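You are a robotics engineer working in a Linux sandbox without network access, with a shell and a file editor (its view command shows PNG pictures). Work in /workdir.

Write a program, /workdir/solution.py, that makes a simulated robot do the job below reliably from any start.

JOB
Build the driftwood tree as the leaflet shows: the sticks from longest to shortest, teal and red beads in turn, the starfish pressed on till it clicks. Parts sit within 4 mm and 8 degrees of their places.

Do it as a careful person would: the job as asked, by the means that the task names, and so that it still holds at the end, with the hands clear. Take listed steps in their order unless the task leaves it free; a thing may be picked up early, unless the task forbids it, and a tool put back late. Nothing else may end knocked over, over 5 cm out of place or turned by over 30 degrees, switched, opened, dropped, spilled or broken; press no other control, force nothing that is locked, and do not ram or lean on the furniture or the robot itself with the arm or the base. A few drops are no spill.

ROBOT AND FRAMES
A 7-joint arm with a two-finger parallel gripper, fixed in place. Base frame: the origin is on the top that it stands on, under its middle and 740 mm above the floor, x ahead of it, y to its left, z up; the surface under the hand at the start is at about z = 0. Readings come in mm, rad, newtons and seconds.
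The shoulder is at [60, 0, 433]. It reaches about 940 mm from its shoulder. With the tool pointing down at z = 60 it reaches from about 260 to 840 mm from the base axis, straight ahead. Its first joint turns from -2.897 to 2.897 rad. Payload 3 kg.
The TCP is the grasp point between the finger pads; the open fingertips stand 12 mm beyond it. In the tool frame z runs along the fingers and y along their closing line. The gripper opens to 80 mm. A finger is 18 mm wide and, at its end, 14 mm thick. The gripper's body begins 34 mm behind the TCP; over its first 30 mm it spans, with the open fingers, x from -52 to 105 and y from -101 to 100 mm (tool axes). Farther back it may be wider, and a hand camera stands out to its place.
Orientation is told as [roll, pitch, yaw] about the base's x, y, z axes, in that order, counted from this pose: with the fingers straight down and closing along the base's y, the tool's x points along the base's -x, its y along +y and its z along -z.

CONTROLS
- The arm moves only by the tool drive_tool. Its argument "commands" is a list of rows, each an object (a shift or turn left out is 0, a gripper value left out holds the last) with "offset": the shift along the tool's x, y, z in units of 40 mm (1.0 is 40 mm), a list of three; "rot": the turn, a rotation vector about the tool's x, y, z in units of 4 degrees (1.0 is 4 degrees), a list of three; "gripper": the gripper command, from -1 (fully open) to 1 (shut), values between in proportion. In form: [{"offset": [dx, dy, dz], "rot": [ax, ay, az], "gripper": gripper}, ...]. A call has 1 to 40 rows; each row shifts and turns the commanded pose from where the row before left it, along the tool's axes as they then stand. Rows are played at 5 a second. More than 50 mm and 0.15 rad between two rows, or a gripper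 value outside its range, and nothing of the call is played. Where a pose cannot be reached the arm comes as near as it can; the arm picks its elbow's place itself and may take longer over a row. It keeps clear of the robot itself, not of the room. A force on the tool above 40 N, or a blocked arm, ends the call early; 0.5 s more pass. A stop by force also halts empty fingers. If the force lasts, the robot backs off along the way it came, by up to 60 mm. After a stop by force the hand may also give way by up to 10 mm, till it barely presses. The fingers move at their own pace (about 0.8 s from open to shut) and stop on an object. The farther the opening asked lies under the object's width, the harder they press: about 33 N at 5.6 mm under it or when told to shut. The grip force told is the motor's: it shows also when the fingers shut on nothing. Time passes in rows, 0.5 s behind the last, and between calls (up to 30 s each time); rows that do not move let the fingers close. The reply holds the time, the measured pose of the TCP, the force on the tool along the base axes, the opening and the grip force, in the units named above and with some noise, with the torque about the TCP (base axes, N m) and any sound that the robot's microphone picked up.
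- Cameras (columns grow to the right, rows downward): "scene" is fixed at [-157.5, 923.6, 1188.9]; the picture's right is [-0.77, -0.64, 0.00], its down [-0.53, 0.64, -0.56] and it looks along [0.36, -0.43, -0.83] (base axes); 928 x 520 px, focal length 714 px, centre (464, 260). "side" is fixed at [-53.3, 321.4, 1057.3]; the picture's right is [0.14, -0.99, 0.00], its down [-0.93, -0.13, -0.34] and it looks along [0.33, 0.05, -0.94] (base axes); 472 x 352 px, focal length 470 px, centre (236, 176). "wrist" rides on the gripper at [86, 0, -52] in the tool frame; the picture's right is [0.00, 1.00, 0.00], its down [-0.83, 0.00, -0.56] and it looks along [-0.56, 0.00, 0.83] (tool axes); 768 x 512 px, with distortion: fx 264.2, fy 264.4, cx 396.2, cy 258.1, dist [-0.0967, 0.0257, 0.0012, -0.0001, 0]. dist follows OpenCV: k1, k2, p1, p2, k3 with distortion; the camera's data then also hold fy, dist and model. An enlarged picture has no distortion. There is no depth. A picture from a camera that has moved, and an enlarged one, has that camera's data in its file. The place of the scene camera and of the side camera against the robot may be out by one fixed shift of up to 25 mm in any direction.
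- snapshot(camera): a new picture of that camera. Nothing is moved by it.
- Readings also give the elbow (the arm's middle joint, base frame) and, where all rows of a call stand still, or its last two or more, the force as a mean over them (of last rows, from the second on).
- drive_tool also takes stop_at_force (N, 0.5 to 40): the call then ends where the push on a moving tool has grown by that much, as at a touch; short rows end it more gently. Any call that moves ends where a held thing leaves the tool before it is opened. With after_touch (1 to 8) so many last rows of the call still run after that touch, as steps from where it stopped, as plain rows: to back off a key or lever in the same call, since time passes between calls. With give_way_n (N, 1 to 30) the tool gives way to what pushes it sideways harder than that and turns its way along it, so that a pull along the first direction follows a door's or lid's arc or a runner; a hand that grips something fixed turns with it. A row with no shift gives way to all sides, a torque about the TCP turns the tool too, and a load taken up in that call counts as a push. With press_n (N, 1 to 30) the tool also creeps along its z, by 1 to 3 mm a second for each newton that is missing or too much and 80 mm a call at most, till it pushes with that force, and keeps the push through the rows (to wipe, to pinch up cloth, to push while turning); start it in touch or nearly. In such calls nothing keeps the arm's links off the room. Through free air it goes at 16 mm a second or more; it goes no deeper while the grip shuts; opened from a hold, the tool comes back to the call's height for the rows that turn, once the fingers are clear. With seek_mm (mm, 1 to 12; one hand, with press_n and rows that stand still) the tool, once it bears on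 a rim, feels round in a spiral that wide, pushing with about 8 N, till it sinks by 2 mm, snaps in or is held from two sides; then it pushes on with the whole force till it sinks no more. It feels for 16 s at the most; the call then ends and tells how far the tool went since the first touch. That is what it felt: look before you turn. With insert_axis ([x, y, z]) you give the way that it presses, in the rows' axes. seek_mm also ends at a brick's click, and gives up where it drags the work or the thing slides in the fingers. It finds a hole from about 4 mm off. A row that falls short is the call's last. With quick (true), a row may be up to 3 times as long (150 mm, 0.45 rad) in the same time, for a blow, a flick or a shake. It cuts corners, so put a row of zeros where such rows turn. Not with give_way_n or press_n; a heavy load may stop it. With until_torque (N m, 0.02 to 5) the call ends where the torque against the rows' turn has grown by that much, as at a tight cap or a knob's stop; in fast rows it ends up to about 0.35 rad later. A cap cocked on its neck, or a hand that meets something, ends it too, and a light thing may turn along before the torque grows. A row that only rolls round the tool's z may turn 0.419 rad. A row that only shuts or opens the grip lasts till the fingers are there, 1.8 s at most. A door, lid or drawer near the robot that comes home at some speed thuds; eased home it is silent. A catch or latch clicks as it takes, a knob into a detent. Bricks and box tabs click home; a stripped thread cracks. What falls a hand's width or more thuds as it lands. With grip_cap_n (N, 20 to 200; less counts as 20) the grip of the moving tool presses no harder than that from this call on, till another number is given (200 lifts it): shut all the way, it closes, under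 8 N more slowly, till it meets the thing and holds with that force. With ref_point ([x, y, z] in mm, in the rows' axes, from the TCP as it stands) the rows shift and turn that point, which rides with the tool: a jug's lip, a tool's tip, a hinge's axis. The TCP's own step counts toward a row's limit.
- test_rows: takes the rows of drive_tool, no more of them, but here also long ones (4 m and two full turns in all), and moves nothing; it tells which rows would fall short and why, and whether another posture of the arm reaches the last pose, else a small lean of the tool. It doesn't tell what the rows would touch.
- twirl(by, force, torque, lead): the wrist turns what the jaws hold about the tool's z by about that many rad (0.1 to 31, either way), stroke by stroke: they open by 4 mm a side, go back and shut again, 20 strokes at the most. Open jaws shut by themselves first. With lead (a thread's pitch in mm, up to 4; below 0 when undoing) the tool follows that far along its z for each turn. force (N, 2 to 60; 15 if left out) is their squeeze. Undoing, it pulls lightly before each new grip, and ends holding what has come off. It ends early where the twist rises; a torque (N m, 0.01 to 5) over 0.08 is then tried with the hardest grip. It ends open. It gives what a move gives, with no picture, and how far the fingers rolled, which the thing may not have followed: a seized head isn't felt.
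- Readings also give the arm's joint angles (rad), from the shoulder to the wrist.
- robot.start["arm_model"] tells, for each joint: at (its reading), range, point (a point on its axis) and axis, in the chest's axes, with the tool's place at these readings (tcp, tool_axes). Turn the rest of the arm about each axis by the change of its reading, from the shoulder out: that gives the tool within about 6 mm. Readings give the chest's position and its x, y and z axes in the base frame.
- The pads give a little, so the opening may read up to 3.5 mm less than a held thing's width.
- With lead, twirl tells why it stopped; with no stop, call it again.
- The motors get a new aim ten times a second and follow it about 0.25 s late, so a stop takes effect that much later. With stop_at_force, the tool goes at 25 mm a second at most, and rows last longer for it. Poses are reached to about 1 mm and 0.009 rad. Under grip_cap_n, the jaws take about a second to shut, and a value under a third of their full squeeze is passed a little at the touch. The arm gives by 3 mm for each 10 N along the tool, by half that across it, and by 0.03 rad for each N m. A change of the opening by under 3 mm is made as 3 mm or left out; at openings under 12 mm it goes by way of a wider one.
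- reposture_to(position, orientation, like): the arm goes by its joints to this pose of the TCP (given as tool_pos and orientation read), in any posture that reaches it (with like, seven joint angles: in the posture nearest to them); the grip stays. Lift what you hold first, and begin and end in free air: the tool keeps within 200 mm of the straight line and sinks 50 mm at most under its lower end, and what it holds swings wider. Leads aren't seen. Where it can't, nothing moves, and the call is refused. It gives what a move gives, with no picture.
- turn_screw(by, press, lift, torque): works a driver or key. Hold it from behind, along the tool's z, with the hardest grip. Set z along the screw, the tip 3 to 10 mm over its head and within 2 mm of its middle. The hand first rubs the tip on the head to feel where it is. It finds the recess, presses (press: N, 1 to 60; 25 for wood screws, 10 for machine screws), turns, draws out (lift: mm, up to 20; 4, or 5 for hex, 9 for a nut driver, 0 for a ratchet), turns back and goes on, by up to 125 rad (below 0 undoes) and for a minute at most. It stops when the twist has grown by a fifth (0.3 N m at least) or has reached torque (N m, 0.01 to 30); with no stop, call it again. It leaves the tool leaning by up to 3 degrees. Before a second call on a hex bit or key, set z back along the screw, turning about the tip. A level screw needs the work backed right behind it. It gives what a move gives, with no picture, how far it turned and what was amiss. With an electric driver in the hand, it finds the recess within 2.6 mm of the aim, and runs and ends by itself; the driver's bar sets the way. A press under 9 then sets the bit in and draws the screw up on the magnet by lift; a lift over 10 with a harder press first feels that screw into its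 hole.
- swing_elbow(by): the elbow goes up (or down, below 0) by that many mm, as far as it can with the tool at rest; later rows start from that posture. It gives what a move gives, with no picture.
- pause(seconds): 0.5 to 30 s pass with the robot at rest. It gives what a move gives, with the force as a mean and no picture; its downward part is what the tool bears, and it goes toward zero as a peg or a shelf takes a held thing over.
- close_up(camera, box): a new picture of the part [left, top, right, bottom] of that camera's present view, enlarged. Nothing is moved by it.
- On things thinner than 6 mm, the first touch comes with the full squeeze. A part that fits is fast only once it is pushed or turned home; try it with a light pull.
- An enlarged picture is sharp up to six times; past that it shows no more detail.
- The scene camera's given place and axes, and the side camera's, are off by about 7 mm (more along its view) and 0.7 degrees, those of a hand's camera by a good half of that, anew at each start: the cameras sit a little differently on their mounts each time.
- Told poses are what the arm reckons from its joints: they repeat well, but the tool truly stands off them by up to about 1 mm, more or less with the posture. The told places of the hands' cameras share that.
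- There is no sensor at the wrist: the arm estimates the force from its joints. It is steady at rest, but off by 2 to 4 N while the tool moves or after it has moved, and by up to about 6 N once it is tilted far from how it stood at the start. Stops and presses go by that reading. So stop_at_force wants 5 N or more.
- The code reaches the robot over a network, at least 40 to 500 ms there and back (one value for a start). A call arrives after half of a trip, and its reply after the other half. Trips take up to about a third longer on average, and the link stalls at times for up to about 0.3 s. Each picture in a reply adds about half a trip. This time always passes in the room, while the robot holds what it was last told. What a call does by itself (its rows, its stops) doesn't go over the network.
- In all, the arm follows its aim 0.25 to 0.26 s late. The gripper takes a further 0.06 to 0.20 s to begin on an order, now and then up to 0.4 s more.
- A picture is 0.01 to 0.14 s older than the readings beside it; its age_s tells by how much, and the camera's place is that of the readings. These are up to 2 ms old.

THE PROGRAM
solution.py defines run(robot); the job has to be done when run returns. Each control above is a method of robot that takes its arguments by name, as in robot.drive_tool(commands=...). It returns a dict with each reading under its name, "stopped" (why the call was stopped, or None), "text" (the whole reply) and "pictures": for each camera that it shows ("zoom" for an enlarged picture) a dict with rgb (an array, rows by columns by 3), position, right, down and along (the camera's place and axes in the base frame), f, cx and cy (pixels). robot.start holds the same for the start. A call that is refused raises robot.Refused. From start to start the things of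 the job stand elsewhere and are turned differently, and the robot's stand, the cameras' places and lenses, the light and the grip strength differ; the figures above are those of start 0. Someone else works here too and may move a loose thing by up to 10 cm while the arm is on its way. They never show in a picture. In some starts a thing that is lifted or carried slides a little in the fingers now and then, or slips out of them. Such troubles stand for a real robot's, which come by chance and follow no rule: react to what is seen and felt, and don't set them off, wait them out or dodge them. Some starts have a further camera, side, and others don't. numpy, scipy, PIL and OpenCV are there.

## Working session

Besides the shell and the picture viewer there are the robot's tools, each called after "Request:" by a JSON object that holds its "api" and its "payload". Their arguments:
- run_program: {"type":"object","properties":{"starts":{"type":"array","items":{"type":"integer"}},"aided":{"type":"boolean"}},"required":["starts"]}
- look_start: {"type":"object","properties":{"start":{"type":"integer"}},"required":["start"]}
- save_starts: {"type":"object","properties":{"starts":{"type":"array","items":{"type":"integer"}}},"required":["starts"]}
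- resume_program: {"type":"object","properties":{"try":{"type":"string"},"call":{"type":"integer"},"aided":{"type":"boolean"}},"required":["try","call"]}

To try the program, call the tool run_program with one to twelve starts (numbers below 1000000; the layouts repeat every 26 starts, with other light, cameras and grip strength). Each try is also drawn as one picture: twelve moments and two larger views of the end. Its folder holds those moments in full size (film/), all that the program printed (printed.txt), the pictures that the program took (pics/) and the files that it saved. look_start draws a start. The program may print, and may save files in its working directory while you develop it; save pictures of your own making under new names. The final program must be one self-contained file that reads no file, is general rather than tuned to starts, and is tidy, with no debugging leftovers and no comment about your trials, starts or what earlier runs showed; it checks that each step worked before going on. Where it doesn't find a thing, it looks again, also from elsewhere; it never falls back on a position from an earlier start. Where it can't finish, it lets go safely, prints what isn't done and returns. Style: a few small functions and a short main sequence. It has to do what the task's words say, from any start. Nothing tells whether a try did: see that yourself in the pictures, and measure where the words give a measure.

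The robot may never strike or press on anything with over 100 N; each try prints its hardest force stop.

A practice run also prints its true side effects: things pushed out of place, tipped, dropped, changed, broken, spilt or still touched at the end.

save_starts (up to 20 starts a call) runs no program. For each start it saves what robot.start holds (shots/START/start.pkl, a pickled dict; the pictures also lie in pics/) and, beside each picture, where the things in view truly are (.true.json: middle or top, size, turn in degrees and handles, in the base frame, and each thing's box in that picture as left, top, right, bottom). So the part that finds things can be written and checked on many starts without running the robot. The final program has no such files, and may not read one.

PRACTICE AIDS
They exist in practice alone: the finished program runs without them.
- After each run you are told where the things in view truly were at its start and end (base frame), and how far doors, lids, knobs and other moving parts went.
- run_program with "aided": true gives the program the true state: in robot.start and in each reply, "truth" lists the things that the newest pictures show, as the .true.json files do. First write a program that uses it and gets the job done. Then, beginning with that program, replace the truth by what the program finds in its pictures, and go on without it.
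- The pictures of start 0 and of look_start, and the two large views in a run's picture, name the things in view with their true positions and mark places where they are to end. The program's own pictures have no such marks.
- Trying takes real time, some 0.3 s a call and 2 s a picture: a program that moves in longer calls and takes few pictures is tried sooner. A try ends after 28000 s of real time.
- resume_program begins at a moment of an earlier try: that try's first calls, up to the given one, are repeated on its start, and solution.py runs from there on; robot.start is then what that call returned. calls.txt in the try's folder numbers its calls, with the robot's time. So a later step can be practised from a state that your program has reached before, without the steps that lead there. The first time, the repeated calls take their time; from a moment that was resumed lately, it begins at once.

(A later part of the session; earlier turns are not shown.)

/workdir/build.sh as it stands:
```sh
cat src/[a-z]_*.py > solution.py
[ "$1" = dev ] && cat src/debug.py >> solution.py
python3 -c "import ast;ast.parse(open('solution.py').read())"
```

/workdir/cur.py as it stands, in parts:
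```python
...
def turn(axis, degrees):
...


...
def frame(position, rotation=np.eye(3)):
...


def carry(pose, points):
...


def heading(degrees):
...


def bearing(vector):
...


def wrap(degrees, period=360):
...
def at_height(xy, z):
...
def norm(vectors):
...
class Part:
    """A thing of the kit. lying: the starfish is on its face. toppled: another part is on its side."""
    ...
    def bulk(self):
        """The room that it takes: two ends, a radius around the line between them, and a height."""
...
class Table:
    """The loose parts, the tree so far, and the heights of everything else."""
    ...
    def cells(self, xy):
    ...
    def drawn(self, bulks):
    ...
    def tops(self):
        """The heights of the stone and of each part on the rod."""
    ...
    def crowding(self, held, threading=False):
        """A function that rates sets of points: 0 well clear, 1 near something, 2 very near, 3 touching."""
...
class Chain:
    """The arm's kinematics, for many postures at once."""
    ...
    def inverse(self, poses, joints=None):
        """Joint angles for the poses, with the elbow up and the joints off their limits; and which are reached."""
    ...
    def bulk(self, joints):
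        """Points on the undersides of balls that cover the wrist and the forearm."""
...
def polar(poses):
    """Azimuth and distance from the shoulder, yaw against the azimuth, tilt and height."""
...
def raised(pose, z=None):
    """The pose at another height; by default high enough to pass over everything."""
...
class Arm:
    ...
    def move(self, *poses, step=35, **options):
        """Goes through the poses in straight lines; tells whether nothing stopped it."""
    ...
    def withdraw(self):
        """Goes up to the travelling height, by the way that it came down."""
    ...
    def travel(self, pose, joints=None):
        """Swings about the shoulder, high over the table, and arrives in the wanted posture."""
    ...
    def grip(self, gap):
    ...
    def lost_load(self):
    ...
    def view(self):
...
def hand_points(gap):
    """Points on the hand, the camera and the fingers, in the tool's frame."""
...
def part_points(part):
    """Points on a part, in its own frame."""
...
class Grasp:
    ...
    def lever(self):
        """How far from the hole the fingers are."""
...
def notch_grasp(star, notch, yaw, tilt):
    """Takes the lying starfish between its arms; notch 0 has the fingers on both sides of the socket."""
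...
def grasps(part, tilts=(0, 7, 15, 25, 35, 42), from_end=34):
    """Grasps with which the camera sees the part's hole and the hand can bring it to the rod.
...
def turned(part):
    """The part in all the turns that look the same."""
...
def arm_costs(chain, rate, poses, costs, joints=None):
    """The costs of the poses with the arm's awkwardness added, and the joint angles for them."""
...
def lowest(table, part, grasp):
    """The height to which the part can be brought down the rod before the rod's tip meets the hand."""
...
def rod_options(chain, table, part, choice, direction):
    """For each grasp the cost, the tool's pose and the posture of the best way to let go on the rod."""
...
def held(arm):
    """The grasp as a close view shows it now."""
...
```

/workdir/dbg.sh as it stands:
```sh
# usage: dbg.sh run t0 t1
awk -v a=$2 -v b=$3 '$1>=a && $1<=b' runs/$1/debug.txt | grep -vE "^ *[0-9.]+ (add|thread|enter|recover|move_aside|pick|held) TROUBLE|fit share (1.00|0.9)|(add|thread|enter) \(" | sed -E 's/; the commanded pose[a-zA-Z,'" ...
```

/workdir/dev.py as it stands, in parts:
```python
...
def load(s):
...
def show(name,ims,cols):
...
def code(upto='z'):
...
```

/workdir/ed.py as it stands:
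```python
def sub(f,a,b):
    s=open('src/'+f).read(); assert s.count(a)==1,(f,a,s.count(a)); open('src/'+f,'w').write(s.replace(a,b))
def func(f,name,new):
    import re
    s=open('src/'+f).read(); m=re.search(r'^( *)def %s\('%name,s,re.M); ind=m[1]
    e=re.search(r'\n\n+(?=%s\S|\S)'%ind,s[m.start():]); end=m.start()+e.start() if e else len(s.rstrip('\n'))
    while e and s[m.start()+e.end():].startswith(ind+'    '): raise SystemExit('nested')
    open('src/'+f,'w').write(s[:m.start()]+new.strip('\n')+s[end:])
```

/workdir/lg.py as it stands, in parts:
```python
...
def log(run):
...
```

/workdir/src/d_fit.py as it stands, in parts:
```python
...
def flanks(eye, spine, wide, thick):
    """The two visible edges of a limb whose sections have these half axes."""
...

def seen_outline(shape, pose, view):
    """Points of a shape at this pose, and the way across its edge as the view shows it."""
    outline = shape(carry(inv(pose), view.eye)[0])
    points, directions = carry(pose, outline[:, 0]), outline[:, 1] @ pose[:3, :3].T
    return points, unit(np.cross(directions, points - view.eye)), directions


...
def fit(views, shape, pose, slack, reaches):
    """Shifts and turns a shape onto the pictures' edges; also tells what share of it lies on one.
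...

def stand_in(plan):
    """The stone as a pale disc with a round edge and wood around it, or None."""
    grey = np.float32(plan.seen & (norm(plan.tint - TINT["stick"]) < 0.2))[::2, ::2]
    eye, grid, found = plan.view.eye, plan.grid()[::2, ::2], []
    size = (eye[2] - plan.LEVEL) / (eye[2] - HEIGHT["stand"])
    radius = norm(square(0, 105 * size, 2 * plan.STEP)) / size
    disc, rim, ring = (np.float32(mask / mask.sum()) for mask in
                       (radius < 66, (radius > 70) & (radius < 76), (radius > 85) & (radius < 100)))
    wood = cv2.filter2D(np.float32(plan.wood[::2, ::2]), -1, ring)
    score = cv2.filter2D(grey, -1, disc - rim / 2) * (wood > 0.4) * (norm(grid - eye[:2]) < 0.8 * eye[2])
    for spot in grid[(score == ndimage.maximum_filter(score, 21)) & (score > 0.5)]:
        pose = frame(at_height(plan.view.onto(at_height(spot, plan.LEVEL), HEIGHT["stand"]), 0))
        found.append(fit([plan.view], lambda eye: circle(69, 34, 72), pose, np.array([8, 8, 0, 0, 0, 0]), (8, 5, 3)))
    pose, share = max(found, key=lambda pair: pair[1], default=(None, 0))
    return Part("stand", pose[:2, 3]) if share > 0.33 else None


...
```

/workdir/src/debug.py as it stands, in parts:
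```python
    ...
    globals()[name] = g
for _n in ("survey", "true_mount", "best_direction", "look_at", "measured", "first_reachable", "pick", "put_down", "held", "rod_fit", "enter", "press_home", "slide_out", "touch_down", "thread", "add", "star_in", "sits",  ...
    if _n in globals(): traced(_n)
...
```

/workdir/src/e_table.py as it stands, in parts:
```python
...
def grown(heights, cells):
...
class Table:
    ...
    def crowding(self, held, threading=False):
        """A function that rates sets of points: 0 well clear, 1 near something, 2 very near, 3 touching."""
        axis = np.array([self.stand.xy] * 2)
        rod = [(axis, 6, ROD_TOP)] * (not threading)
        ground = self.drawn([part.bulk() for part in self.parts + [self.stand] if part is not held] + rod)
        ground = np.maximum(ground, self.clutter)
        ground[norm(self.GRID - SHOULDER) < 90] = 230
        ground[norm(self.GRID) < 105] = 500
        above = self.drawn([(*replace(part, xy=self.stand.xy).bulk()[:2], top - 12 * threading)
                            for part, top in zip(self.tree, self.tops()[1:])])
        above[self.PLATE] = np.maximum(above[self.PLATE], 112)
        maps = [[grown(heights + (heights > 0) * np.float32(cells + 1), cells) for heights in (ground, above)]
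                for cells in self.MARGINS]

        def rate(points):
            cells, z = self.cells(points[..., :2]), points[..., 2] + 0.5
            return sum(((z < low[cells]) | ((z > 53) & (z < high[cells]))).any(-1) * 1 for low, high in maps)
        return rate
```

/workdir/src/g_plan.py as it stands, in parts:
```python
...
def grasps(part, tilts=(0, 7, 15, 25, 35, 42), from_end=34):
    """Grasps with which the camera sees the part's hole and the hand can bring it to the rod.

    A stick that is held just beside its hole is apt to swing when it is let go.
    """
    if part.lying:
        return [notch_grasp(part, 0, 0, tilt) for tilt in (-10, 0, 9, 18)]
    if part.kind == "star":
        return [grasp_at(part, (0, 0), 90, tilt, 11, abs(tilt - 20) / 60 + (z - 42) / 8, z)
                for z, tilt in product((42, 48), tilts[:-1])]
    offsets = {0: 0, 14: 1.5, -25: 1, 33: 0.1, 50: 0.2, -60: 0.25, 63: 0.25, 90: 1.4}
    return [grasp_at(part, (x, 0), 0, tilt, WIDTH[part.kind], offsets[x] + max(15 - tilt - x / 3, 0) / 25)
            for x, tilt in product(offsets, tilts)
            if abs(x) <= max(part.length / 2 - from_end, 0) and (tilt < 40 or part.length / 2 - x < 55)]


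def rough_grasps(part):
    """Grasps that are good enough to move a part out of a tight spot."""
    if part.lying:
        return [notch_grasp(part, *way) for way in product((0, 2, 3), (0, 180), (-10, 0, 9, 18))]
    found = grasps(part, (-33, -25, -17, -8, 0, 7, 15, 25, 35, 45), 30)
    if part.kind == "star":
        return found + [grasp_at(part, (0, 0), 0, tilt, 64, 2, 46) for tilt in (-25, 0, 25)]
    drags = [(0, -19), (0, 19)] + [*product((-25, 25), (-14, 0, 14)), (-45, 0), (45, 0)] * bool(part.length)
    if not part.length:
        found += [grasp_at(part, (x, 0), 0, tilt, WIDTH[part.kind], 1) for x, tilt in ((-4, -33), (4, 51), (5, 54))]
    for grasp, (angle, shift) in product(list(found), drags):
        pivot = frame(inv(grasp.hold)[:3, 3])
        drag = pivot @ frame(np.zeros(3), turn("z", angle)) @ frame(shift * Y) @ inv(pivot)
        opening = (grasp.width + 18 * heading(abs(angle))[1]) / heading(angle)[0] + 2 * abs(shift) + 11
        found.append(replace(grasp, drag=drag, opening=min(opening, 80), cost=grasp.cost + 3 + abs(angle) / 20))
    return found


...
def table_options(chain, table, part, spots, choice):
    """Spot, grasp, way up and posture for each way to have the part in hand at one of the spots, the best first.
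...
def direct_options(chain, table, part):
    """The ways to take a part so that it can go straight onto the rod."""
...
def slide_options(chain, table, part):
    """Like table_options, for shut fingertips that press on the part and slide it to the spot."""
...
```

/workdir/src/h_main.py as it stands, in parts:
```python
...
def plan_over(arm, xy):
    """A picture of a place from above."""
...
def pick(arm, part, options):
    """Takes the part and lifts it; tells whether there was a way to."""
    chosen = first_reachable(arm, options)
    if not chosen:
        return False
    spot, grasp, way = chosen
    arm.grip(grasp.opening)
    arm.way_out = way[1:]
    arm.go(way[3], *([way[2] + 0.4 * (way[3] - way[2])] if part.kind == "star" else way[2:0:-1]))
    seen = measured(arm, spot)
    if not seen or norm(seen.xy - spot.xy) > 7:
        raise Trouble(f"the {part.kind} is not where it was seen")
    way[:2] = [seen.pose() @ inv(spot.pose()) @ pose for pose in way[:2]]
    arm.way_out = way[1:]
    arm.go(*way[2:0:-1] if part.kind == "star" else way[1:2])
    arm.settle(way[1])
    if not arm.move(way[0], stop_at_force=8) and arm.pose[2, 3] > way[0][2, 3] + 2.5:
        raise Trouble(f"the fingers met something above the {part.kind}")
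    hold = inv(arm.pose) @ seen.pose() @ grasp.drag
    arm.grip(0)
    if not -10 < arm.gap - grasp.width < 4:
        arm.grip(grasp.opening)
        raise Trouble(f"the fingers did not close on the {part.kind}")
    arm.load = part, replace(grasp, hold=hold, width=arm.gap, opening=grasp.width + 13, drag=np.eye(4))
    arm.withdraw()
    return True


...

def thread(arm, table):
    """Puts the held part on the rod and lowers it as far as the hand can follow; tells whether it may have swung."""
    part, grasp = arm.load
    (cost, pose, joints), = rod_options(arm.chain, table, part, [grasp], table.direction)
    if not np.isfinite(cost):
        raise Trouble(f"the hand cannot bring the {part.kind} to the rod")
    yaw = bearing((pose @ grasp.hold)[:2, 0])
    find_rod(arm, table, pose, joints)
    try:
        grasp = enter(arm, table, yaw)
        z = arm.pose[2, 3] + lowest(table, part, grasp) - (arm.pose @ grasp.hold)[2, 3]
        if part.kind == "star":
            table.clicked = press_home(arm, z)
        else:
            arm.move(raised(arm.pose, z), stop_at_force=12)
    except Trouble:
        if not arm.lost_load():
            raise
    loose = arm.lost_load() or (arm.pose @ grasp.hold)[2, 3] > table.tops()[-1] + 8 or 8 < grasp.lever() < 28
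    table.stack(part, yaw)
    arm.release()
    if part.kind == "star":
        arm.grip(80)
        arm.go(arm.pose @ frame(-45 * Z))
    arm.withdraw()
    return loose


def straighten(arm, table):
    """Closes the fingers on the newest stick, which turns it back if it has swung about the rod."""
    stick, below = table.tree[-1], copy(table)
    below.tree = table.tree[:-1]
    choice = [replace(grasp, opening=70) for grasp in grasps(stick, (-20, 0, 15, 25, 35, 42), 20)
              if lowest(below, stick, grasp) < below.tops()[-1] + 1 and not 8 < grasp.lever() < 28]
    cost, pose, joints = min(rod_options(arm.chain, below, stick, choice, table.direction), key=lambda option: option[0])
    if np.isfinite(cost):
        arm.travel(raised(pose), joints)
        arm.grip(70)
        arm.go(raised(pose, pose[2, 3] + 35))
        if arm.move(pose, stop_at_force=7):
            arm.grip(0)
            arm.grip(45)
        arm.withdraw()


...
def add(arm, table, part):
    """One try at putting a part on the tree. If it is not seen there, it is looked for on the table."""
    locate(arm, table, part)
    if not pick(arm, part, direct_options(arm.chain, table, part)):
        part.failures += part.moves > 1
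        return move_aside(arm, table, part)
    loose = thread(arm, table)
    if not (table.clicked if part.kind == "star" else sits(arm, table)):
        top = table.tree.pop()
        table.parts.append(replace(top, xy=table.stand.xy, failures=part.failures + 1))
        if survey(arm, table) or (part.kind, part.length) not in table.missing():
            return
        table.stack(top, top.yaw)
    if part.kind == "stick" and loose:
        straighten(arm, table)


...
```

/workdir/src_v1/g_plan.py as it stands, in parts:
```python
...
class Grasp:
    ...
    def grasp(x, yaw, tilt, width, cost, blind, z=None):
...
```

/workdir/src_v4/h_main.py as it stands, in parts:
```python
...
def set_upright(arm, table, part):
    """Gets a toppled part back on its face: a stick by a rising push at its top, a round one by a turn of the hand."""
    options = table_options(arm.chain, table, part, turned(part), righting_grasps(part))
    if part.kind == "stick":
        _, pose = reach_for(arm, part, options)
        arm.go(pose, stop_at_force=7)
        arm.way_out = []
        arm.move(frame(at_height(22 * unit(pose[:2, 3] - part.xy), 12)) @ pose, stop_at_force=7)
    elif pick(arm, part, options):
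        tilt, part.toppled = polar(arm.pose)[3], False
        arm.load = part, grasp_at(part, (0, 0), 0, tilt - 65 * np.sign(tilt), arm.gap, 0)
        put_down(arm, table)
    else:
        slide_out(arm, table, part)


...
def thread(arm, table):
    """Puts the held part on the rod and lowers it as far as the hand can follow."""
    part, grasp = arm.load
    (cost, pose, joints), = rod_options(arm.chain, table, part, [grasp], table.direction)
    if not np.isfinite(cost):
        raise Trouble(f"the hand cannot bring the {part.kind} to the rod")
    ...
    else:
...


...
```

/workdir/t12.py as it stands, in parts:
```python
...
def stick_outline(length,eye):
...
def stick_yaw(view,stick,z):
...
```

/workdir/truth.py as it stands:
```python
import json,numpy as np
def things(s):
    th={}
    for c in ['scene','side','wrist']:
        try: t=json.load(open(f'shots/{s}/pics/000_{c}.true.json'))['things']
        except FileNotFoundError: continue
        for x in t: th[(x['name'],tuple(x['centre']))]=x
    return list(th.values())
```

```bash
cd /workdir && python3 - <<'EOF'
from ed import *
sub('d_fit.py','''def seen_outline(''','''def stick_outline(length, eye):
    out = np.linspace(-1, 1, 21)[:, None] * (1 - 10 / length)
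    return flanks(eye, out * length / 2 * X + 7.5 * Z, (13.5 - 4 * out ** 2) * Y, 7.5 * Z)


def seen_outline(''')
sub('d_fit.py','''def stand_in(''','''def stick_yaw(view, length, place):
    """The direction of the stick that lies on top at this place, by its two long edges."""
    def contrast(pose):
        points, across, _ = seen_outline(shape, pose, view)
        logs = view.logs(points + np.multiply.outer(range(-3, 4), across))
        return np.minimum(norm(logs[2:] - logs[:-2]).max(0), 0.2).mean()

    shape = partial(stick_outline, length)
    pose = max((frame(place, turn("z", yaw)) for yaw in range(0, 180, 2)), key=contrast)
    return bearing(fit([view], shape, pose, np.array([1, 1, 0, 0, 0, 8]), (4, 3))[0][:2, 0])


def stand_in(''')
func('h_main.py','straighten','''
def turn_back(arm, table, swing):
    """Turns the newest stick about the rod, loosely between the fingers: a squeeze would drive its tapered end out."""
    stick, below, rod = table.tree[-1], copy(table), at_height(table.stand.xy, 0)
    below.tree = table.tree[:-1]
    choice = [grasp for grasp in grasps(stick, (-20, 0, 15, 25, 35, 42), 20)
              if lowest(below, stick, grasp) < below.tops()[-1] + 1]
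    cost, pose, joints = min(rod_options(arm.chain, below, stick, choice, table.direction + swing), key=lambda way: way[0])
    if np.isfinite(cost):
        arm.travel(raised(pose), joints)
        arm.grip(45)
        arm.go(raised(pose, pose[2, 3] + 35))
        if arm.move(pose, stop_at_force=7):
            arm.grip(WIDTH["stick"])
            arm.move(frame(rod, turn("z", np.clip(-swing, -25, 25))) @ frame(-rod) @ pose, step=3, stop_at_force=9)
            arm.grip(45)
        arm.withdraw()


def straighten(arm, table):
    """Checks the newest stick's direction and corrects it if it has swung about the rod."""
    stick, place = table.tree[-1], at_height(table.stand.xy, table.tops()[-2])
    for _ in range(6):
        swing = wrap(stick_yaw(plan_over(arm, table.stand.xy).view, stick.length, place) - stick.yaw, 180)
        if abs(swing) < 3.5:
            return
        turn_back(arm, table, swing)
    print(f"The stick of {stick.length} mm may still be turned.")
''')
sub('h_main.py','''as far as the hand can follow; tells whether it may have swung."""''','''as far as the hand can follow."""''')
sub('h_main.py','''    loose = arm.lost_load() or (arm.pose @ grasp.hold)[2, 3] > table.tops()[-1] + 8 or 8 < grasp.lever() < 28
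''','')
sub('h_main.py','''    arm.withdraw()
    return loose
''','''    arm.withdraw()
''')
sub('h_main.py','loose = thread(arm, table)','thread(arm, table)')
sub('h_main.py','if part.kind == "stick" and loose:','if part.kind == "stick":')
sub('debug.py','"straighten")','"straighten", "stick_yaw", "turn_back")')
EOF
cat > src/x_str.txt <<'EOF'

def _run(robot):
    L = pickle.load(open("/workdir/runs/024_start15/log.pkl", "rb"))
    class R:
        start = {**L["start"], **robot.start, **robot.snapshot(camera="wrist")}
        def __getattr__(self, n): return getattr(robot, n)
    R.start["arm_model"] = L["start"]["arm_model"]
    arm, table = Arm(R()), Table()
    arm.mount = L["views"][-1][2]
    parts, stand, cl = L["tables"][0]
    table.parts, table.stand, table.clutter = [], Part(**stand), np.float32(cl)
    table.stand.xy = np.array([316.65, 347.25])
    table.direction = 132
    table.tree = [Part(k, table.stand.xy, table.direction + FAN.get(l, 0), l) for k, l in STEPS[:NN]]
    def tell(w):
        T = robot.snapshot(camera="scene")["truth"]
        print(w, [(t["size"][0], t["yaw"], t["tilt"]) for t in T if "stick" in t["name"] and t["centre"][2] > 40])
    straighten(arm, table); tell("done")
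    for d in (14, -7):
        table.tree[-1].yaw += d; table.direction += d
        straighten(arm, table); tell("turned %d" % d)
EOF
sh build.sh dev; sed s/NN/8/ src/x_str.txt >> solution.py; grep -E " 105[0-9]\.[0-9]" runs/024_start15/calls.txt;  grep -E " 31[0-9]\.[0-9]" runs/024_start15/calls.txt
```

```text
558 1051.8 s drive_tool
559 1053.0 s drive_tool
560 1054.8 s drive_tool
561 1056.4 s drive_tool
562 1056.7 s snapshot
131 311.7 s drive_tool
132 312.9 s drive_tool
133 316.1 s drive_tool
134 318.1 s drive_tool
135 318.4 s snapshot
```

Request:
{"api": "resume_program", "payload": {"try": "024_start15", "call": 352, "aided": true}}

```text
start 15: the program ran to its end; ended at 840 s after 91 calls; force stops 0; side effects: none; picture: runs/029_start15/film.png
truly, at the start (base frame, mm): stone tree stand middle [317.0, 348.0, 137.0], turned -90.0 degrees; trunk piece middle [582.0, 164.0, 14.0], turned -161.0 degrees; driftwood stick middle [172.0, 569.0, 8.0], turned -1.0 degrees; teal bead middle [323.0, 210.0, 7.0], turned -58.0 degrees; driftwood stick middle [245.0, 125.0, 8.0], turned 9.0 degrees; red bead middle [457.0, 46.0, 7.0], turned 180.0 degrees; driftwood stick middle [343.0, 752.0, 8.0], turned -17.0 degrees; teal bead middle [202.0, 354.0, 7.0], turned 139.0 degrees; driftwood stick middle [319.0, 470.0, 8.0], turned -2.0 degrees; red bead middle [409.0, 184.0, 7.0], turned 38.0 degrees; driftwood stick middle [391.0, -75.0, 8.0], turned -41.0 degrees; teal bead middle [290.0, 251.0, 7.0], turned 0.0 degrees; driftwood stick middle [373.0, 608.0, 8.0], turned -15.0 degrees; red bead middle [156.0, 315.0, 7.0], turned 41.0 degrees; driftwood stick middle [264.0, -9.0, 8.0], turned -31.0 degrees; teal bead middle [548.0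, 101.0, 7.0], turned -66.0 degrees
truly, at the end (base frame, mm): stone tree stand middle [317.0, 348.0, 137.0], turned -90.0 degrees; trunk piece middle [318.0, 347.0, 49.0], turned -113.0 degrees; driftwood stick middle [316.0, 348.0, 70.0], turned 133.0 degrees; teal bead middle [323.0, 210.0, 7.0], turned -58.0 degrees; driftwood stick middle [317.0, 348.0, 98.0], turned -24.0 degrees; red bead middle [457.0, 46.0, 7.0], turned 180.0 degrees; driftwood stick middle [317.0, 348.0, 126.0], turned -67.0 degrees; teal bead middle [317.0, 348.0, 140.0], turned 14.0 degrees; driftwood stick middle [316.0, 347.0, 154.0], turned -23.0 degrees; red bead middle [409.0, 184.0, 7.0], turned 38.0 degrees; driftwood stick middle [391.0, -75.0, 8.0], turned -41.0 degrees; driftwood stick middle [373.0, 608.0, 8.0], turned -15.0 degrees; driftwood stick middle [264.0, -9.0, 8.0], turned -31.0 degrees; teal bead middle [548.0, 101.0, 7.0], turned -66.0 degrees; starfish topper middle [473.0, 153.0, 34.0], turned -120.0 degrees; leaflet middle [567.0, 512.0, 133.0], turned -87.0 degrees
The stick of 168 mm may still be turned.
done [(258.0, 133.0, 0), (228.0, -24.0, 0), (198.0, -67.0, 0), (168.0, -30.0, 0)]
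turned 14 [(258.0, 133.0, 0), (228.0, -24.0, 0), (198.0, -67.0, 0), (168.0, -22.0, 0)]
turned -7 [(258.0, 133.0, 0), (228.0, -24.0, 0), (198.0, -67.0, 0), (168.0, -23.0, 0)]
on rod 6 top [146.0, 161.0] fan errors [-8 -6 -8  5] tilt 0
```

```bash
cd /workdir && cut -c1-200 runs/029_start15/debug.txt; sh dbg.sh 024_start14 1450 1800 200 | head -50
```

```text
  701.7    fit share 0.49 shift [-0.82  0.82  0.  ] turn [0.  0.  1.3]
  701.7 stick_yaw () -> 167.32 [0.2s, view 0]
  717.6 turn_back () -> None [0.2s, view 0]
  719.5    fit share 0.59 shift [-0.88  0.42  0.  ] turn [ 0.   0.  -0.9]
  719.5 stick_yaw () -> 149.14 [0.1s, view 1]
  733.7 turn_back () -> None [0.3s, view 1]
  735.5    fit share 0.60 shift [-2.94  1.34  0.  ] turn [ 0.   0.  -0.6]
  735.5 stick_yaw () -> 149.36 [0.1s, view 2]
  749.9 turn_back () -> None [0.2s, view 2]
  751.7    fit share 0.60 shift [-1.53  0.44  0.  ] turn [0. 0. 1.]
  751.7 stick_yaw () -> 149.01 [0.1s, view 3]
  765.8 turn_back () -> None [0.2s, view 3]
  767.6    fit share 0.59 shift [-1.59  0.39  0.  ] turn [0. 0. 1.]
  767.6 stick_yaw () -> 148.96 [0.1s, view 4]
  782.1 turn_back () -> None [0.2s, view 4]
  784.0    fit share 0.62 shift [-2.08  0.58  0.  ] turn [0. 0. 1.]
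  784.0 stick_yaw () -> 149.01 [0.1s, view 5]
  798.4 turn_back () -> None [0.2s, view 5]
  798.4 straighten () -> None [5.0s, view 5]
  800.6    fit share 0.59 shift [-3.24  1.4   0.  ] turn [0.  0.  0.5]
  800.6 stick_yaw () -> 148.54 [0.1s, view 6]
  815.7 turn_back () -> None [0.2s, view 6]
  817.7    fit share 0.55 shift [-0.75  0.34  0.  ] turn [ 0.   0.  -1.5]
  817.7 stick_yaw () -> 156.51 [0.1s, view 7]
  817.7 straighten () -> None [1.5s, view 7]
  820.2    fit share 0.51 shift [-0.46 -0.03  0.  ] turn [0.  0.  2.5]
  820.2 stick_yaw () -> 156.48 [0.1s, view 8]
  835.7 turn_back () -> None [0.2s, view 8]
  837.5    fit share 0.65 shift [-0.53  0.24  0.  ] turn [0.  0.  1.4]
  837.5 stick_yaw () -> 155.37 [0.1s, view 9]
  837.5 straighten () -> None [1.6s, view 9]
 1452.9    fit share 0.43 shift [ 0.9  -0.43 -1.13] turn [-1.4 -1.4 -0. ]
 1452.9    fit share 0.38 shift [-1.    0.38  1.6 ] turn [ 2.3  1.5 -0. ]
 1452.9    fit share 0.34 shift [-0.04  0.11 -1.49] turn [1.7 3.3 0. ]
 1452.9    fit share 0.35 shift [1.12 0.89 2.68] turn [  4.2 -10.1   0. ]
 1452.9    fit share 0.29 shift [ 3.27 -1.64 -8.15] turn [-4.2  2.4 -0. ]
 1452.9    fit share 0.24 shift [0.66 0.5  1.57] turn [ 1.6 -9.7  0. ]
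 1452.9 held <grasp at [ 1.4  0.4 13.9] rv [-0.3 34.9 -0.3] w 19.9> [v 145]
 1458.4    fit share 0.68 shift [-0.11 -0.21  0.58] turn [0. 0. 0.]
 1458.4 rod_fit () -> [400.75 -55.91] [v 147]
 1458.4    fit share 0.45 shift [ 1.02 -0.23 -1.43] turn [-1.2 -1.2  0. ]
 1458.4    fit share 0.40 shift [-0.79  0.47  1.59] turn [1.8 0.7 0. ]
 1458.4    fit share 0.40 shift [-2.74  0.3   0.86] turn [ 1.   9.9 -0. ]
 1458.4    fit share 0.37 shift [1.14 1.12 2.57] turn [ 4.5 -9.9  0. ]
 1458.4    fit share 0.32 shift [ 3.45 -2.   -8.49] turn [-6.5  2.3 -0. ]
 1458.4    fit share 0.23 shift [ 0.73 -0.27 -0.42] turn [-2.2 -6.6 -0. ]
 1458.4 held <grasp at [ 1.6  0.2 14.2] rv [-0.3 34.9 -0.3] w 19.9> [v 148]
 1477.2 sits () -> True [v 149]
 1480.4 star_in () -> <star [510.7 -93.7] 320 lying> [v 150]
 1480.4 look_at (<star [510.7 -93.7] 320 lying>) -> True [v 150]
 1480.4 first_reachable () -> None [v 150]
 1480.4 pick False [v 150]
 1486.8 star_in () -> <star [511.6 -93.6] 320 lying> [v 151]
 1486.8 look_at (<star [511.6 -93.6] 320 lying>) -> True [v 151]
 1486.8 first_reachable () -> None [v 151]
 1486.8 pick False [v 151]
 1486.8 first_reachable () -> None [v 151]
 1486.8 slide_out TROUBLE the hand cannot get at the star
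 1499.6 star_in () -> <star [511.5 -93.4] 320 lying> [v 152]
 1499.6 look_at (<star [511.5 -93.4] 320 lying>) -> True [v 152]
 1499.6 recover (<star [511.5 -93.4] 320 lying>) -> None [v 152]
 1504.4 star_in () -> <star [510.4 -93.3] 320 lying> [v 153]
 1504.4 look_at (<star [510.4 -93.3] 320 lying>) -> True [v 153]
 1504.4 first_reachable () -> None [v 153]
 1504.4 pick False [v 153]
 1510.8 star_in () -> <star [511.2 -93.1] 320 lying> [v 154]
 1510.8 look_at (<star [511.2 -93.1] 320 lying>) -> True [v 154]
 1510.8 first_reachable () -> None [v 154]
 1510.8 pick False [v 154]
 1510.8 first_reachable () -> None [v 154]
 1510.8 slide_out TROUBLE the hand cannot get at the star
 1523.8 star_in () -> <star [510.1 -93. ] 320 lying> [v 155]
 1523.8 look_at (<star [510.1 -93. ] 320 lying>) -> True [v 155]
 1523.8 recover (<star [510.1 -93. ] 320 lying>) -> None [v 155]
 1529.7 star_in () -> <star [511.  -92.9] 320 lying> [v 156]
 1529.7 look_at (<star [511.  -92.9] 320 lying>) -> True [v 156]
 1529.7 first_reachable () -> None [v 156]
 1529.7 pick False [v 156]
 1536.1 star_in () -> <star [509.8 -92.7] 320 lying> [v 157]
 1536.1 look_at (<star [509.8 -92.7] 320 lying>) -> True [v 157]
 1536.1 first_reachable () -> None [v 157]
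```

```bash
cd /workdir && python3 - <<'EOF'
from ed import *
sub('h_main.py','def turn_back(arm, table, swing):','def turn_back(arm, table, swing, slack):')
sub('h_main.py','''            arm.grip(WIDTH["stick"])
            arm.move(frame(rod, turn("z", np.clip(-swing, -25, 25))) @ frame(-rod) @ pose, step=3, stop_at_force=9)
''','''            arm.grip(WIDTH["stick"] - 2)
            angle = np.copysign(min(abs(swing) + slack, 25), -swing)
            arm.move(frame(rod, turn("z", angle)) @ frame(-rod) @ pose, step=3, stop_at_force=9)
''')
sub('h_main.py','''    for _ in range(6):
        swing =''','''    for slack in range(1, 7):
        swing =''')
sub('h_main.py','turn_back(arm, table, swing)\n','turn_back(arm, table, swing, slack)\n')
EOF
sh dbg.sh 024_start14 0 1450 200 | grep -E "stock|star|TROUBLE|best_dir|put_down|slide" | cut -c1-700; python3 lg.py 024_start14 '[149,150]' 2
```

```text
   93.6 star_in () -> <star [509.9 -93.9] 320 lying> [v 13]
   93.6 stock True <stand [401.3 -55.1] 0> <trunk [262.9  25.2] 0> <stick258 [573.2 122.6] -43> <teal [339.7  36.3] 0> <stick228 [ 218.1 -157.1] -44> <red [  81.6 -292.7] 0> <stick198 [610.5 282.6] 8>
   93.6 best_direction () -> 48 [v 13]
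  236.9 put_down () -> None [v 22]
  298.5 put_down () -> None [v 24]
  312.3 star_in () -> <star [510.7 -93.7] 320 lying> [v 25]
  312.3 look_at (<star [510.7 -93.7] 320 lying>) -> True [v 25]
  312.3 slide_out TROUBLE the hand cannot get at the star
  323.1 star_in () -> <star [510.6 -93.6] 320 lying> [v 26]
  323.1 look_at (<star [510.6 -93.6] 320 lying>) -> True [v 26]
  323.1 recover (<star [510.6 -93.6] 320 lying>) -> None [v 26]
  374.1 put_down () -> None [v 28]
  390.3 star_in () -> <star [509.5 -93.4] 320 lying> [v 29]
  390.3 look_at (<star [509.5 -93.4] 320 lying>) -> True [v 29]
  390.3 slide_out TROUBLE the hand cannot get at the star
  404.1 star_in () -> <star [510.4 -92.3] 320 lying> [v 30]
  404.1 look_at (<star [510.4 -92.3] 320 lying>) -> True [v 30]
  404.1 recover (<star [510.4 -92.3] 320 lying>) -> None [v 30]
  418.6 star_in () -> <star [510.2 -93.1] 320 lying> [v 31]
  418.6 look_at (<star [510.2 -93.1] 320 lying>) -> True [v 31]
  418.6 slide_out TROUBLE the hand cannot get at the star
  432.3 star_in () -> <star [509.1 -93. ] 320 lying> [v 32]
  432.3 look_at (<star [509.1 -93. ] 320 lying>) -> True [v 32]
  530.7 star_in () -> <star [509.9 -93.9] 320 lying> [v 46]
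  530.7 stock True <stand [400.8 -55.8] 0> <stick258 [573.  122.8] -43> <teal [339.7  36.4] 0> <stick228 [ 306.  -354.3] -56> <red [  81.6 -292.7] 0> <stick198 [610.4 282.7] 8> <teal [369.2 108.3] 0> 
  530.7 recover (<star [509.1 -93. ] 320 lying>) -> None [v 46]
```

View /workdir/view/a.png

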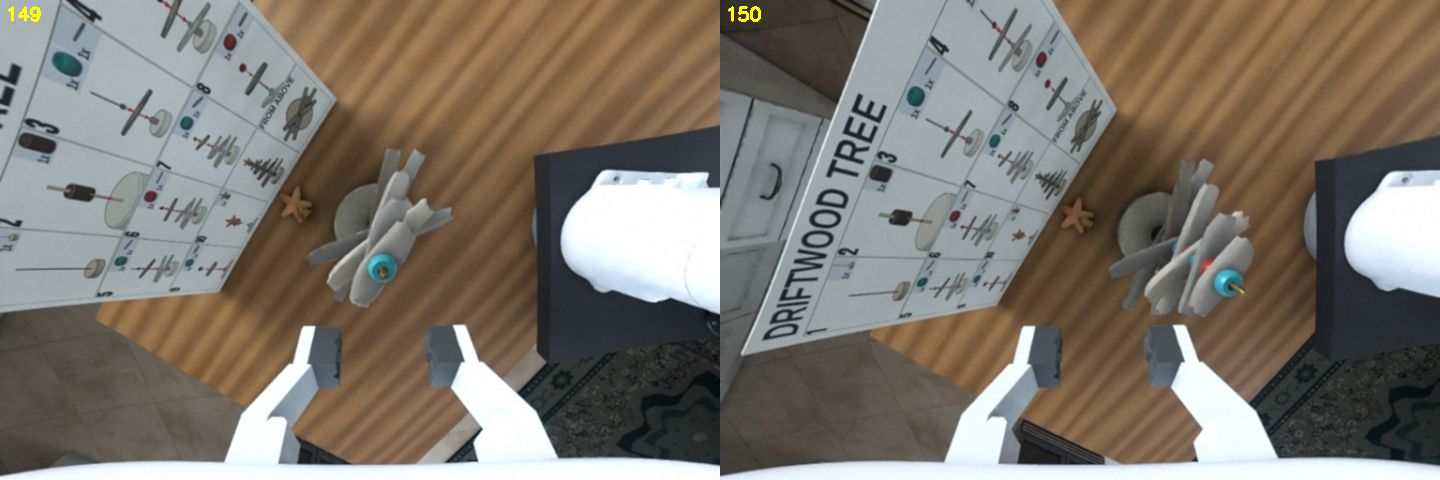

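```bash
cd /workdir && cat why.py; cat > t13.py <<'EOF'
import dev,lg,numpy as np,sys
C=dev.code(); from cur import *
L=lg.log('024_start14')
chain=Chain(L['start'])
parts,stand,cl=L['tables'][int(sys.argv[1])]
table=Table(); table.parts,table.stand,table.clutter=[Part(**p) for p in parts],Part(**stand),np.float32(cl); table.proven[:]=1
table.direction=48
star=[p for p in table.parts if p.kind=='star'][0]; print(star)
H=np.maximum(table.clutter,table.drawn([p.bulk() for p in table.parts+[table.stand]]))
i,j=table.cells(star.xy); sub=H[i-110:i+110,j-110:j+110]
im=cv2.applyColorMap(np.uint8(np.clip(np.sqrt(sub/300),0,1)*255),cv2.COLORMAP_TURBO)[::-1,::-1,::-1]
dev.show('a',[cv2.resize(im,None,fx=3,fy=3,interpolation=0)],1)
for d in range(0,140,10): print(d,H[table.cells(star.xy+d*heading(star.yaw))],end='; ')
print()
rate=table.crowding(star)
for notch,yaw,tilt in product(range(5),(0,180),(-18,-10,0,9,18,25)):
    g=notch_grasp(star,notch,yaw,tilt); pose=star.pose()@inv(g.hold)
    P=carry(pose,hand_points(g.opening)); bad=rate(P[:,None])>2
    Q=carry(star.pose(),part_points(star))
    c,a=arm_costs(chain,rate,pose[None],np.zeros(1))
    print(notch,yaw,tilt,rate(P),rate(Q),c,np.round(hand_points(g.opening)[bad].mean(0)) if bad.any() else '',bad.sum())
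EOF
python3 - 0 < t13.py
```

```text
import dev,pickle,numpy as np,sys
C=dev.code(); inv=np.linalg.inv
def why(T,ch,part):
    rate=T.crowding(part); rows=[]; G=C.rough_grasps(part); S=C.turned(part)
    poses=np.array([spot.pose()@g.drag@inv(g.hold) for g in G for spot in S]); J,OK=ch.inverse(poses); print('   reachable',OK.sum(),'of',len(OK))
    for k in np.nonzero(OK)[0]:
        g,spot,pose=G[k//len(S)],S[k%len(S)],poses[k]
        hp=np.concatenate([C.hand_points(g.opening),C.carry(g.hold,C.part_points(part))]); P=C.carry(pose,hp)
        bad=rate(P[:,None])==3; B=ch.bulk(J[k:k+1])[0]; bb=rate(B[:,None])==3
        rows.append((bad.sum()+bb.sum(),np.round(C.polar(pose)[1:4]),round(inv(g.hold)[0,3]),round(g.cost,1),bad.sum(),np.round(hp[bad][:1]),np.round(P[bad][:1]),bb.sum(),np.nonzero(bb)[0][:1]//110,np.round(B[bb][:1])))
    for r in sorted(rows,key=lambda r:r[0])[:4]: print('   ',*r)
if __name__=='__main__':
  for s,xy in eval(sys.argv[1]):
    T=C.Table(); T.parts,T.stand,T.clutter=pickle.load(open(f'view/table{s}.pkl','rb')); ch=C.Chain(pickle.load(open(f'shots/{s%26}/start.pkl','rb')))
    part=min(T.parts,key=lambda p:C.norm(p.xy-xy)); print(s,part,np.round(C.polar(part.pose())[:2])); why(T,ch,part)
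Part(kind='star', xy=array([509.87164446, -93.85769912]), yaw=320, length=0, lying=True, toppled=False, failures=0, moves=0)
0 26.0; 10 26.0; 20 26.0; 30 26.0; 40 26.0; 50 26.0; 60 26.0; 70 26.0; 80 34.75; 90 49.34375; 100 66.375; 110 83.375; 120 100.375; 130 119.875; 
0 0 -18 3 3 [inf] [ 97.   0. -51.] 15
0 0 -10 0 3 [inf]  0
0 0 0 0 3 [inf]  0
0 0 9 2 3 [0.02338034]  0
0 0 18 3 3 [0.02086087] [-52.  -1. -56.] 39
0 0 25 3 3 [2.51664433] [-49.  -0. -66.] 100
0 180 -18 3 3 [0.09995949] [ 85.   0. -72.] 193
0 180 -10 3 3 [0.09855606] [ 90.   0. -69.] 155
0 180 0 3 3 [inf] [ 98.   0. -64.] 95
0 180 9 3 3 [inf] [103.   0. -59.] 47
0 180 18 0 3 [inf]  0
0 180 25 3 3 [inf] [-52.  12. -46.] 2
1 0 -18 3 3 [inf] [ -1. -78. -39.] 144
1 0 -10 3 3 [inf] [ -2. -78. -39.] 151
1 0 0 3 3 [inf] [ -4. -79. -45.] 170
1 0 9 3 3 [0.54129677] [ -5. -79. -48.] 188
1 0 18 3 3 [0.03944944] [ -6. -79. -54.] 219
1 0 25 3 3 [0.03276482] [ -6. -79. -61.] 257
1 180 -18 3 3 [0.93424705] [  5.  78. -51.] 209
1 180 -10 3 3 [0.6409788] [  5.  79. -48.] 185
1 180 0 3 3 [2.66662853] [  4.  79. -44.] 169
1 180 9 3 3 [inf] [  2.  78. -39.] 152
1 180 18 3 3 [inf] [  1.  78. -39.] 144
1 180 25 3 3 [inf] [ -1.  78. -38.] 143
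2 0 -18 3 3 [0.11444724] [ 51. -37. -71.] 416
2 0 -10 3 3 [0.10428469] [ 59. -32. -61.] 285
2 0 0 3 3 [2.56212163] [ 65. -29. -54.] 185
2 0 9 3 3 [inf] [ 67. -30. -45.] 98
2 0 18 3 3 [inf] [ 15. -64. -14.] 20
2 0 25 3 3 [inf] [  9. -53.  -1.] 13
2 180 -18 3 3 [inf] [-11.  67. -12.] 19
2 180 -10 3 3 [inf] [-13.  75. -23.] 35
2 180 0 3 3 [2.5321495] [-15.  77. -34.] 69
2 180 9 3 3 [0.05458598] [-22.  67. -49.] 134
2 180 18 3 3 [0.05561599] [-28.  51. -61.] 268
2 180 25 3 3 [inf] [-28.  43. -69.] 407
3 0 -18 3 3 [0.10053057] [ 47.  39. -63.] 400
3 0 -10 3 3 [0.10012093] [ 51.  39. -58.] 305
3 0 0 3 3 [2.60092312] [ 50.  43. -48.] 201
3 0 9 3 3 [inf] [ 32.  59. -35.] 100
3 0 18 3 3 [inf] [  8.  73. -21.] 52
3 0 25 3 3 [inf] [  7.  71. -16.] 40
3 180 -18 3 3 [inf] [ 11. -58. -26.] 64
3 180 -10 3 3 [inf] [-10. -74. -27.] 74
3 180 0 3 3 [0.50495429] [-12. -74. -36.] 113
3 180 9 3 3 [0.00776081] [-16. -73. -49.] 166
3 180 18 3 3 [0.00657673] [-21. -63. -66.] 307
3 180 25 3 3 [2.50522639] [-22. -56. -75.] 476
4 0 -18 3 3 [0.33128975] [ -3.  82. -36.] 96
4 0 -10 3 3 [0.65909039] [ -5.  81. -38.] 112
4 0 0 3 3 [2.55331563] [ -6.  80. -42.] 139
4 0 9 3 3 [0.59576836] [ -8.  81. -49.] 159
4 0 18 3 3 [0.12902003] [ -8.  80. -54.] 191
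4 0 25 3 3 [0.13564724] [ -8.  79. -59.] 225
4 180 -18 3 3 [0.16296726] [ 17. -75. -58.] 220
4 180 -10 3 3 [0.61518127] [  8. -81. -50.] 162
4 180 0 3 3 [2.5421634] [  6. -80. -42.] 138
4 180 9 3 3 [inf] [  5. -81. -38.] 112
4 180 18 3 3 [0.58264538] [  3. -82. -36.] 96
4 180 25 3 3 [0.08072988] [  2. -82. -34.] 89
```

View /workdir/view/a.png

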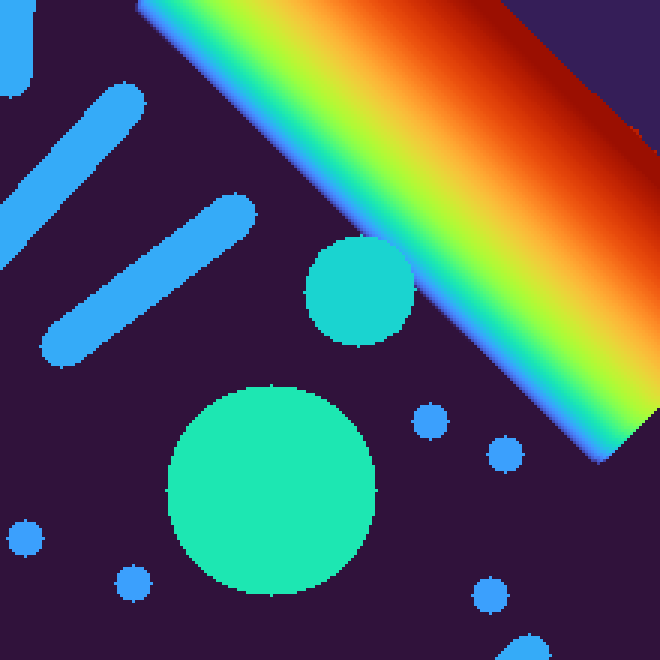

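```bash
cd /workdir && python3 - <<'EOF'
from ed import *
sub('e_table.py','''        ground = self.drawn([part.bulk() for part in self.parts + [self.stand] if part is not held] + rod)
        ground = np.maximum(ground, self.clutter)
''','''        ground = self.drawn([part.bulk() for part in self.parts + [self.stand] if part is not held] + rod)
        own = (grown(self.drawn([held.bulk()]), 2) > 0) & (self.clutter < 45)
        ground = np.maximum(ground, self.clutter * ~own)
''')
sub('g_plan.py','''return [notch_grasp(part, 0, 0, tilt) for tilt in (-10, 0, 9, 18)]''','''return [notch_grasp(part, 0, 0, tilt) for tilt in (-10, 0, 5, 9, 13, 18)]''')
sub('g_plan.py','''return [notch_grasp(part, *way) for way in product((0, 2, 3), (0, 180), (-10, 0, 9, 18))]''','''return [notch_grasp(part, *way) for way in product((0, 2, 3), (0, 180), (-10, -5, 0, 5, 9, 13, 18))]''')
s=open('t13.py').read()
s=s[:s.index('for notch')]+'''
print(rate(carry(star.pose(),part_points(star))))
for name,o in (('direct',direct_options(chain,table,star)),('rough',table_options(chain,table,star,[star],rough_grasps(star))),('slide',slide_options(chain,table,star))):
    print(name,[(np.round(polar(w[0])[2:4]),np.round(w[2][:3,3]-w[0][:3,3]),round(g.cost,1)) for s,g,w,j in islice(o,5)])
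for g in grasps(star):
    pose=star.pose()@inv(g.hold); j=chain.inverse(pose[None])[0]; B=chain.bulk(j)[0]; r=rate(B[:,None]); print(np.round(polar(pose)[2:4]),rate(carry(pose,hand_points(g.opening))),r.max(),np.unique(np.nonzero(r==3)[0]//110),np.round(B[r==3][:1]))
'''
open('t13.py','w').write(s)
EOF
python3 - 0 < t13.py; python3 - 1 < t13.py
```

```text
Part(kind='star', xy=array([509.87164446, -93.85769912]), yaw=320, length=0, lying=True, toppled=False, failures=0, moves=0)
0 26.0; 10 26.0; 20 26.0; 30 26.0; 40 26.0; 50 26.0; 60 26.0; 70 26.0; 80 34.75; 90 49.34375; 100 66.375; 110 83.375; 120 100.375; 130 119.875; 
1
direct []
rough [(array([-27.,   5.]), array([ 0.,  0., 36.]), 0.2), (array([-27.,   9.]), array([ 0.,  0., 36.]), 0.1)]
slide []
[-27. -10.] 0 3 [2 3 4] [[402. -59. 160.]]
[-27.   0.] 0 3 [2 3] [[407. -57. 198.]]
[-27.   5.] 1 1 [] []
[-27.   9.] 2 0 [] []
[-27.  13.] 3 0 [] []
[-27.  18.] 3 0 [] []
Part(kind='star', xy=array([509.87164446, -93.85769912]), yaw=320, length=0, lying=True, toppled=False, failures=3, moves=3)
0 26.0; 10 26.0; 20 26.0; 30 26.0; 40 26.0; 50 26.0; 60 26.0; 70 26.0; 80 32.96875; 90 47.65625; 100 64.8125; 110 81.9375; 120 99.0625; 130 118.625; 
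1
direct []
rough [(array([-27.,   5.]), array([ 0.,  0., 36.]), 0.2), (array([-27.,   9.]), array([ 0.,  0., 36.]), 0.1)]
slide [(array([-26.,  12.]), array([ 0.,  0., 23.]), np.float64(3.4)), (array([-26.,  12.]), array([ 0.,  0., 23.]), np.float64(1.4)), (array([-26.,  12.]), array([ 0.,  0., 23.]), np.float64(1.4)), (array([-41.,  12.]), array([ 0.,  0., 23.]), np.float64(1.4)), (array([-26.,  12.]), array([ 0.,  0., 23.]), np.float64(1.4))]
[-27. -10.] 0 3 [2 3] [[402. -59. 160.]]
[-27.   0.] 0 3 [3] [[402. -59. 200.]]
[-27.   5.] 1 0 [] []
[-27.   9.] 2 0 [] []
[-27.  13.] 3 0 [] []
[-27.  18.] 3 0 [] []
```

```bash
cd /workdir && grep -nE "TROUBLE|reply" runs/024_start11/debug.txt | cut -c1-180 | head -12; t=$(grep -m1 -E "slipped" runs/024_start11/debug.txt | awk '{print int($1)}'); sh dbg.sh 024_start11 $((t-45)) $((t+190)) 260 | grep -v "fit share"
```

```text
48:  142.5 pick TROUBLE the trunk is not where it was seen
49:  142.5 add TROUBLE the trunk is not where it was seen
62:  197.6    reply stopped in row 7: the force on the tool changed by as much as was asked; the commanded pose now lies on the row's line, as far along as the tool got None [337.7
91:  250.2    reply None thud [395.0, 44.4, 183.8] [1.4, 1.8, 1.2] 43.6 []
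102:  295.5    reply stopped in row 8: the force on the tool changed by as much as was asked; the commanded pose now lies on the row's line, as far along as the tool got None [565.
152:  398.2    reply None thud [395.1, 42.0, 246.7] [1.8, 1.3, 0.9] 35.2 []
202:  521.4    reply None thud [393.1, 43.0, 243.2] [0.4, 1.3, 2.0] 35.0 []
211:  557.7    reply stopped in row 9: the held thing left the tool; the commanded pose is now the measured one None [606.3, 355.8, 186.8] [1.0, -0.7, -1.8] 0.0 []
212:  557.7 pick TROUBLE the arm was stopped: stopped in row 9: the held thing left the tool; the commanded pose is now the measured one
213:  557.7 add TROUBLE the arm was stopped: stopped in row 9: the held thing left the tool; the commanded pose is now the measured one
293:  765.2    reply stopped in row 4: the held thing left the tool; the commanded pose is now the measured one thud [342.3, 142.3, 365.0] [1.0, 1.0, -0.8] 0.0 []
294:  765.2 thread TROUBLE the arm was stopped: stopped in row 4: the held thing left the tool; the commanded pose is now the measured one
   91.0 true_mount () -> <pose [ 2.5  2.1 -1.7] [182. 180.]> [v 13]
   91.0 star_in () -> <star [ 197.9 -334.1] 40 lying> [v 13]
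   91.0 stock True <stand [395.3  43.9] 0> <trunk [236.8  56.6] 0> <stick258 [530.7 202.7] -45> <teal [304.9 -85.4] 0> <stick228 [ 243.6 -130.5] -42> <red [301.1 185.9] 0> <stick198 [647.7 329.2] -34> <teal [446.6 -90.1] 0> <stick168 [463.9 195.8] -43> <red [ 
   91.0 survey () -> True [v 13]
   91.0 best_direction () -> 0 [v 13]
  131.0 look_at (<trunk [236.8  56.7] 0>) -> True [v 14]
  137.7 first_reachable () -> (<trunk [236.8  56.7] 15>, <grasp at [-0.   0.  16.5] rv [ 0. 25.  0.] w 31.0>, (<pose [236.8  56.7  16.5] [-3. 25.]>)) [v 14]
  142.5 measured None [v 15]
  152.7 look_at (<trunk [169.1  83.9] 0>) -> True [v 16]
  152.7 recover (<trunk [169.1  83.9] 0>) -> None [v 16]
  156.6 look_at (<trunk [169.3  84.2] 0>) -> True [v 17]
  162.4 first_reachable () -> None [v 17]
  162.4 pick False [v 17]
  165.1 look_at (<trunk [169.7  84.5] 0>) -> True [v 18]
  168.8 first_reachable () -> (<trunk [169.7  84.5] 0>, <grasp at [ 0.   0.  16.6] rv [ 0. 45.  0.] w 31.0>, (<pose [169.7  84.5  16.6] [-38.  45.]>)) [v 18]
  173.4 measured <trunk [168.9  84.5] 0> [v 19]
  186.7 pick True [v 19]
```

```bash
cd /workdir && sh dbg.sh 024_start11 735 1000 330 | grep -v "fit share"; python3 - <<'EOF'
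import lg
L=lg.log('024_start11')
last=None
for v,T in sorted(L['truth'].items()):
    if T:
        r=[(t['centre'],t['tilt']) for t in T if 'red b' in t['name'] and t['centre'][2]<30 and t['centre'][0]<330 and abs(t['centre'][1])<200]
        if r!=last and r: print(v,r); last=r
EOF
```

```text
  739.1 sits () -> True [v 84]
  743.5 look_at (<red [301.1 186.3] 0>) -> True [v 85]
  747.9 first_reachable () -> (<red [301.1 186.3] 45>, <grasp at [ 0.   0.  16.7] rv [ 0. 42.  0.] w 22.0>, (<pose [301.1 186.3  16.7] [ 7. 42.]>)) [v 85]
  752.2 measured <red [300.7 185.6] 45> [v 86]
  763.7 pick True [v 86]
  765.2    reply stopped in row 4: the held thing left the tool[342.3, 142.3, 365.0] [1.0, 1.0, -0.8] 0.0 []
  771.6 look_at (<red [343.  142.5] 0>) -> False [v 87]
  857.1 star_in () -> <star [ 197.9 -334.1] 40 lying> [v 101]
  857.1 stock True <stand [394.6  43. ] 0> <red [ 385.3 -140.9] 0> <stick138 [ 182.3 -179.4] -39> <teal [565.8 284.6] 0> <stick108 [650.1 199.4] -16> <red [145.2   3.7] 0> <stick78 [  75.1 -187.7] 79> <teal [ 353.4 -242.9] 0> <star [ 197.9 -334.1] 40 lying>
  857.1 survey () -> True [v 101]
  857.1 recover (<red [343.  142.5] 0>) -> None [v 101]
  894.3 look_at (<red [ 385.3 -141. ] 0>) -> True [v 102]
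  899.4 first_reachable () -> (<red [ 385.3 -141. ] 330>, <grasp at [-0.   0.  14.8] rv [0. 7. 0.] w 22.0>, (<pose [ 385.3 -141.    14.8] [-7.  7.]>)) [v 102]
  904.0 measured <red [ 385.6 -141.4] 330> [v 103]
  915.7 pick True [v 103]
  919.9 held <grasp at [-0.6 -0.2 14.9] rv [ 0.   7.  -0.1] w 20.8> [v 104]
  924.0 rod_fit () -> [395.08  43.38] [v 106]
  924.0 held <grasp at [-0.7 -0.9 14.9] rv [ 0.   7.  -0.1] w 20.8> [v 107]
  940.5 sits () -> True [v 108]
  944.3 look_at (<red [145.2   3.7] 0>) -> False [v 109]
  944.3 first_reachable () -> None [v 109]
  944.3 pick False [v 109]
  944.3 first_reachable () -> None [v 109]
  944.3 slide_out TROUBLE the hand cannot get at the red
  952.3 look_at (<red [145.2   3.7] 0>) -> False [v 110]
0 [([301.0, 186.0, 7.0], 0)]
87 [([137.0, 7.0, 10.0], 90)]
```

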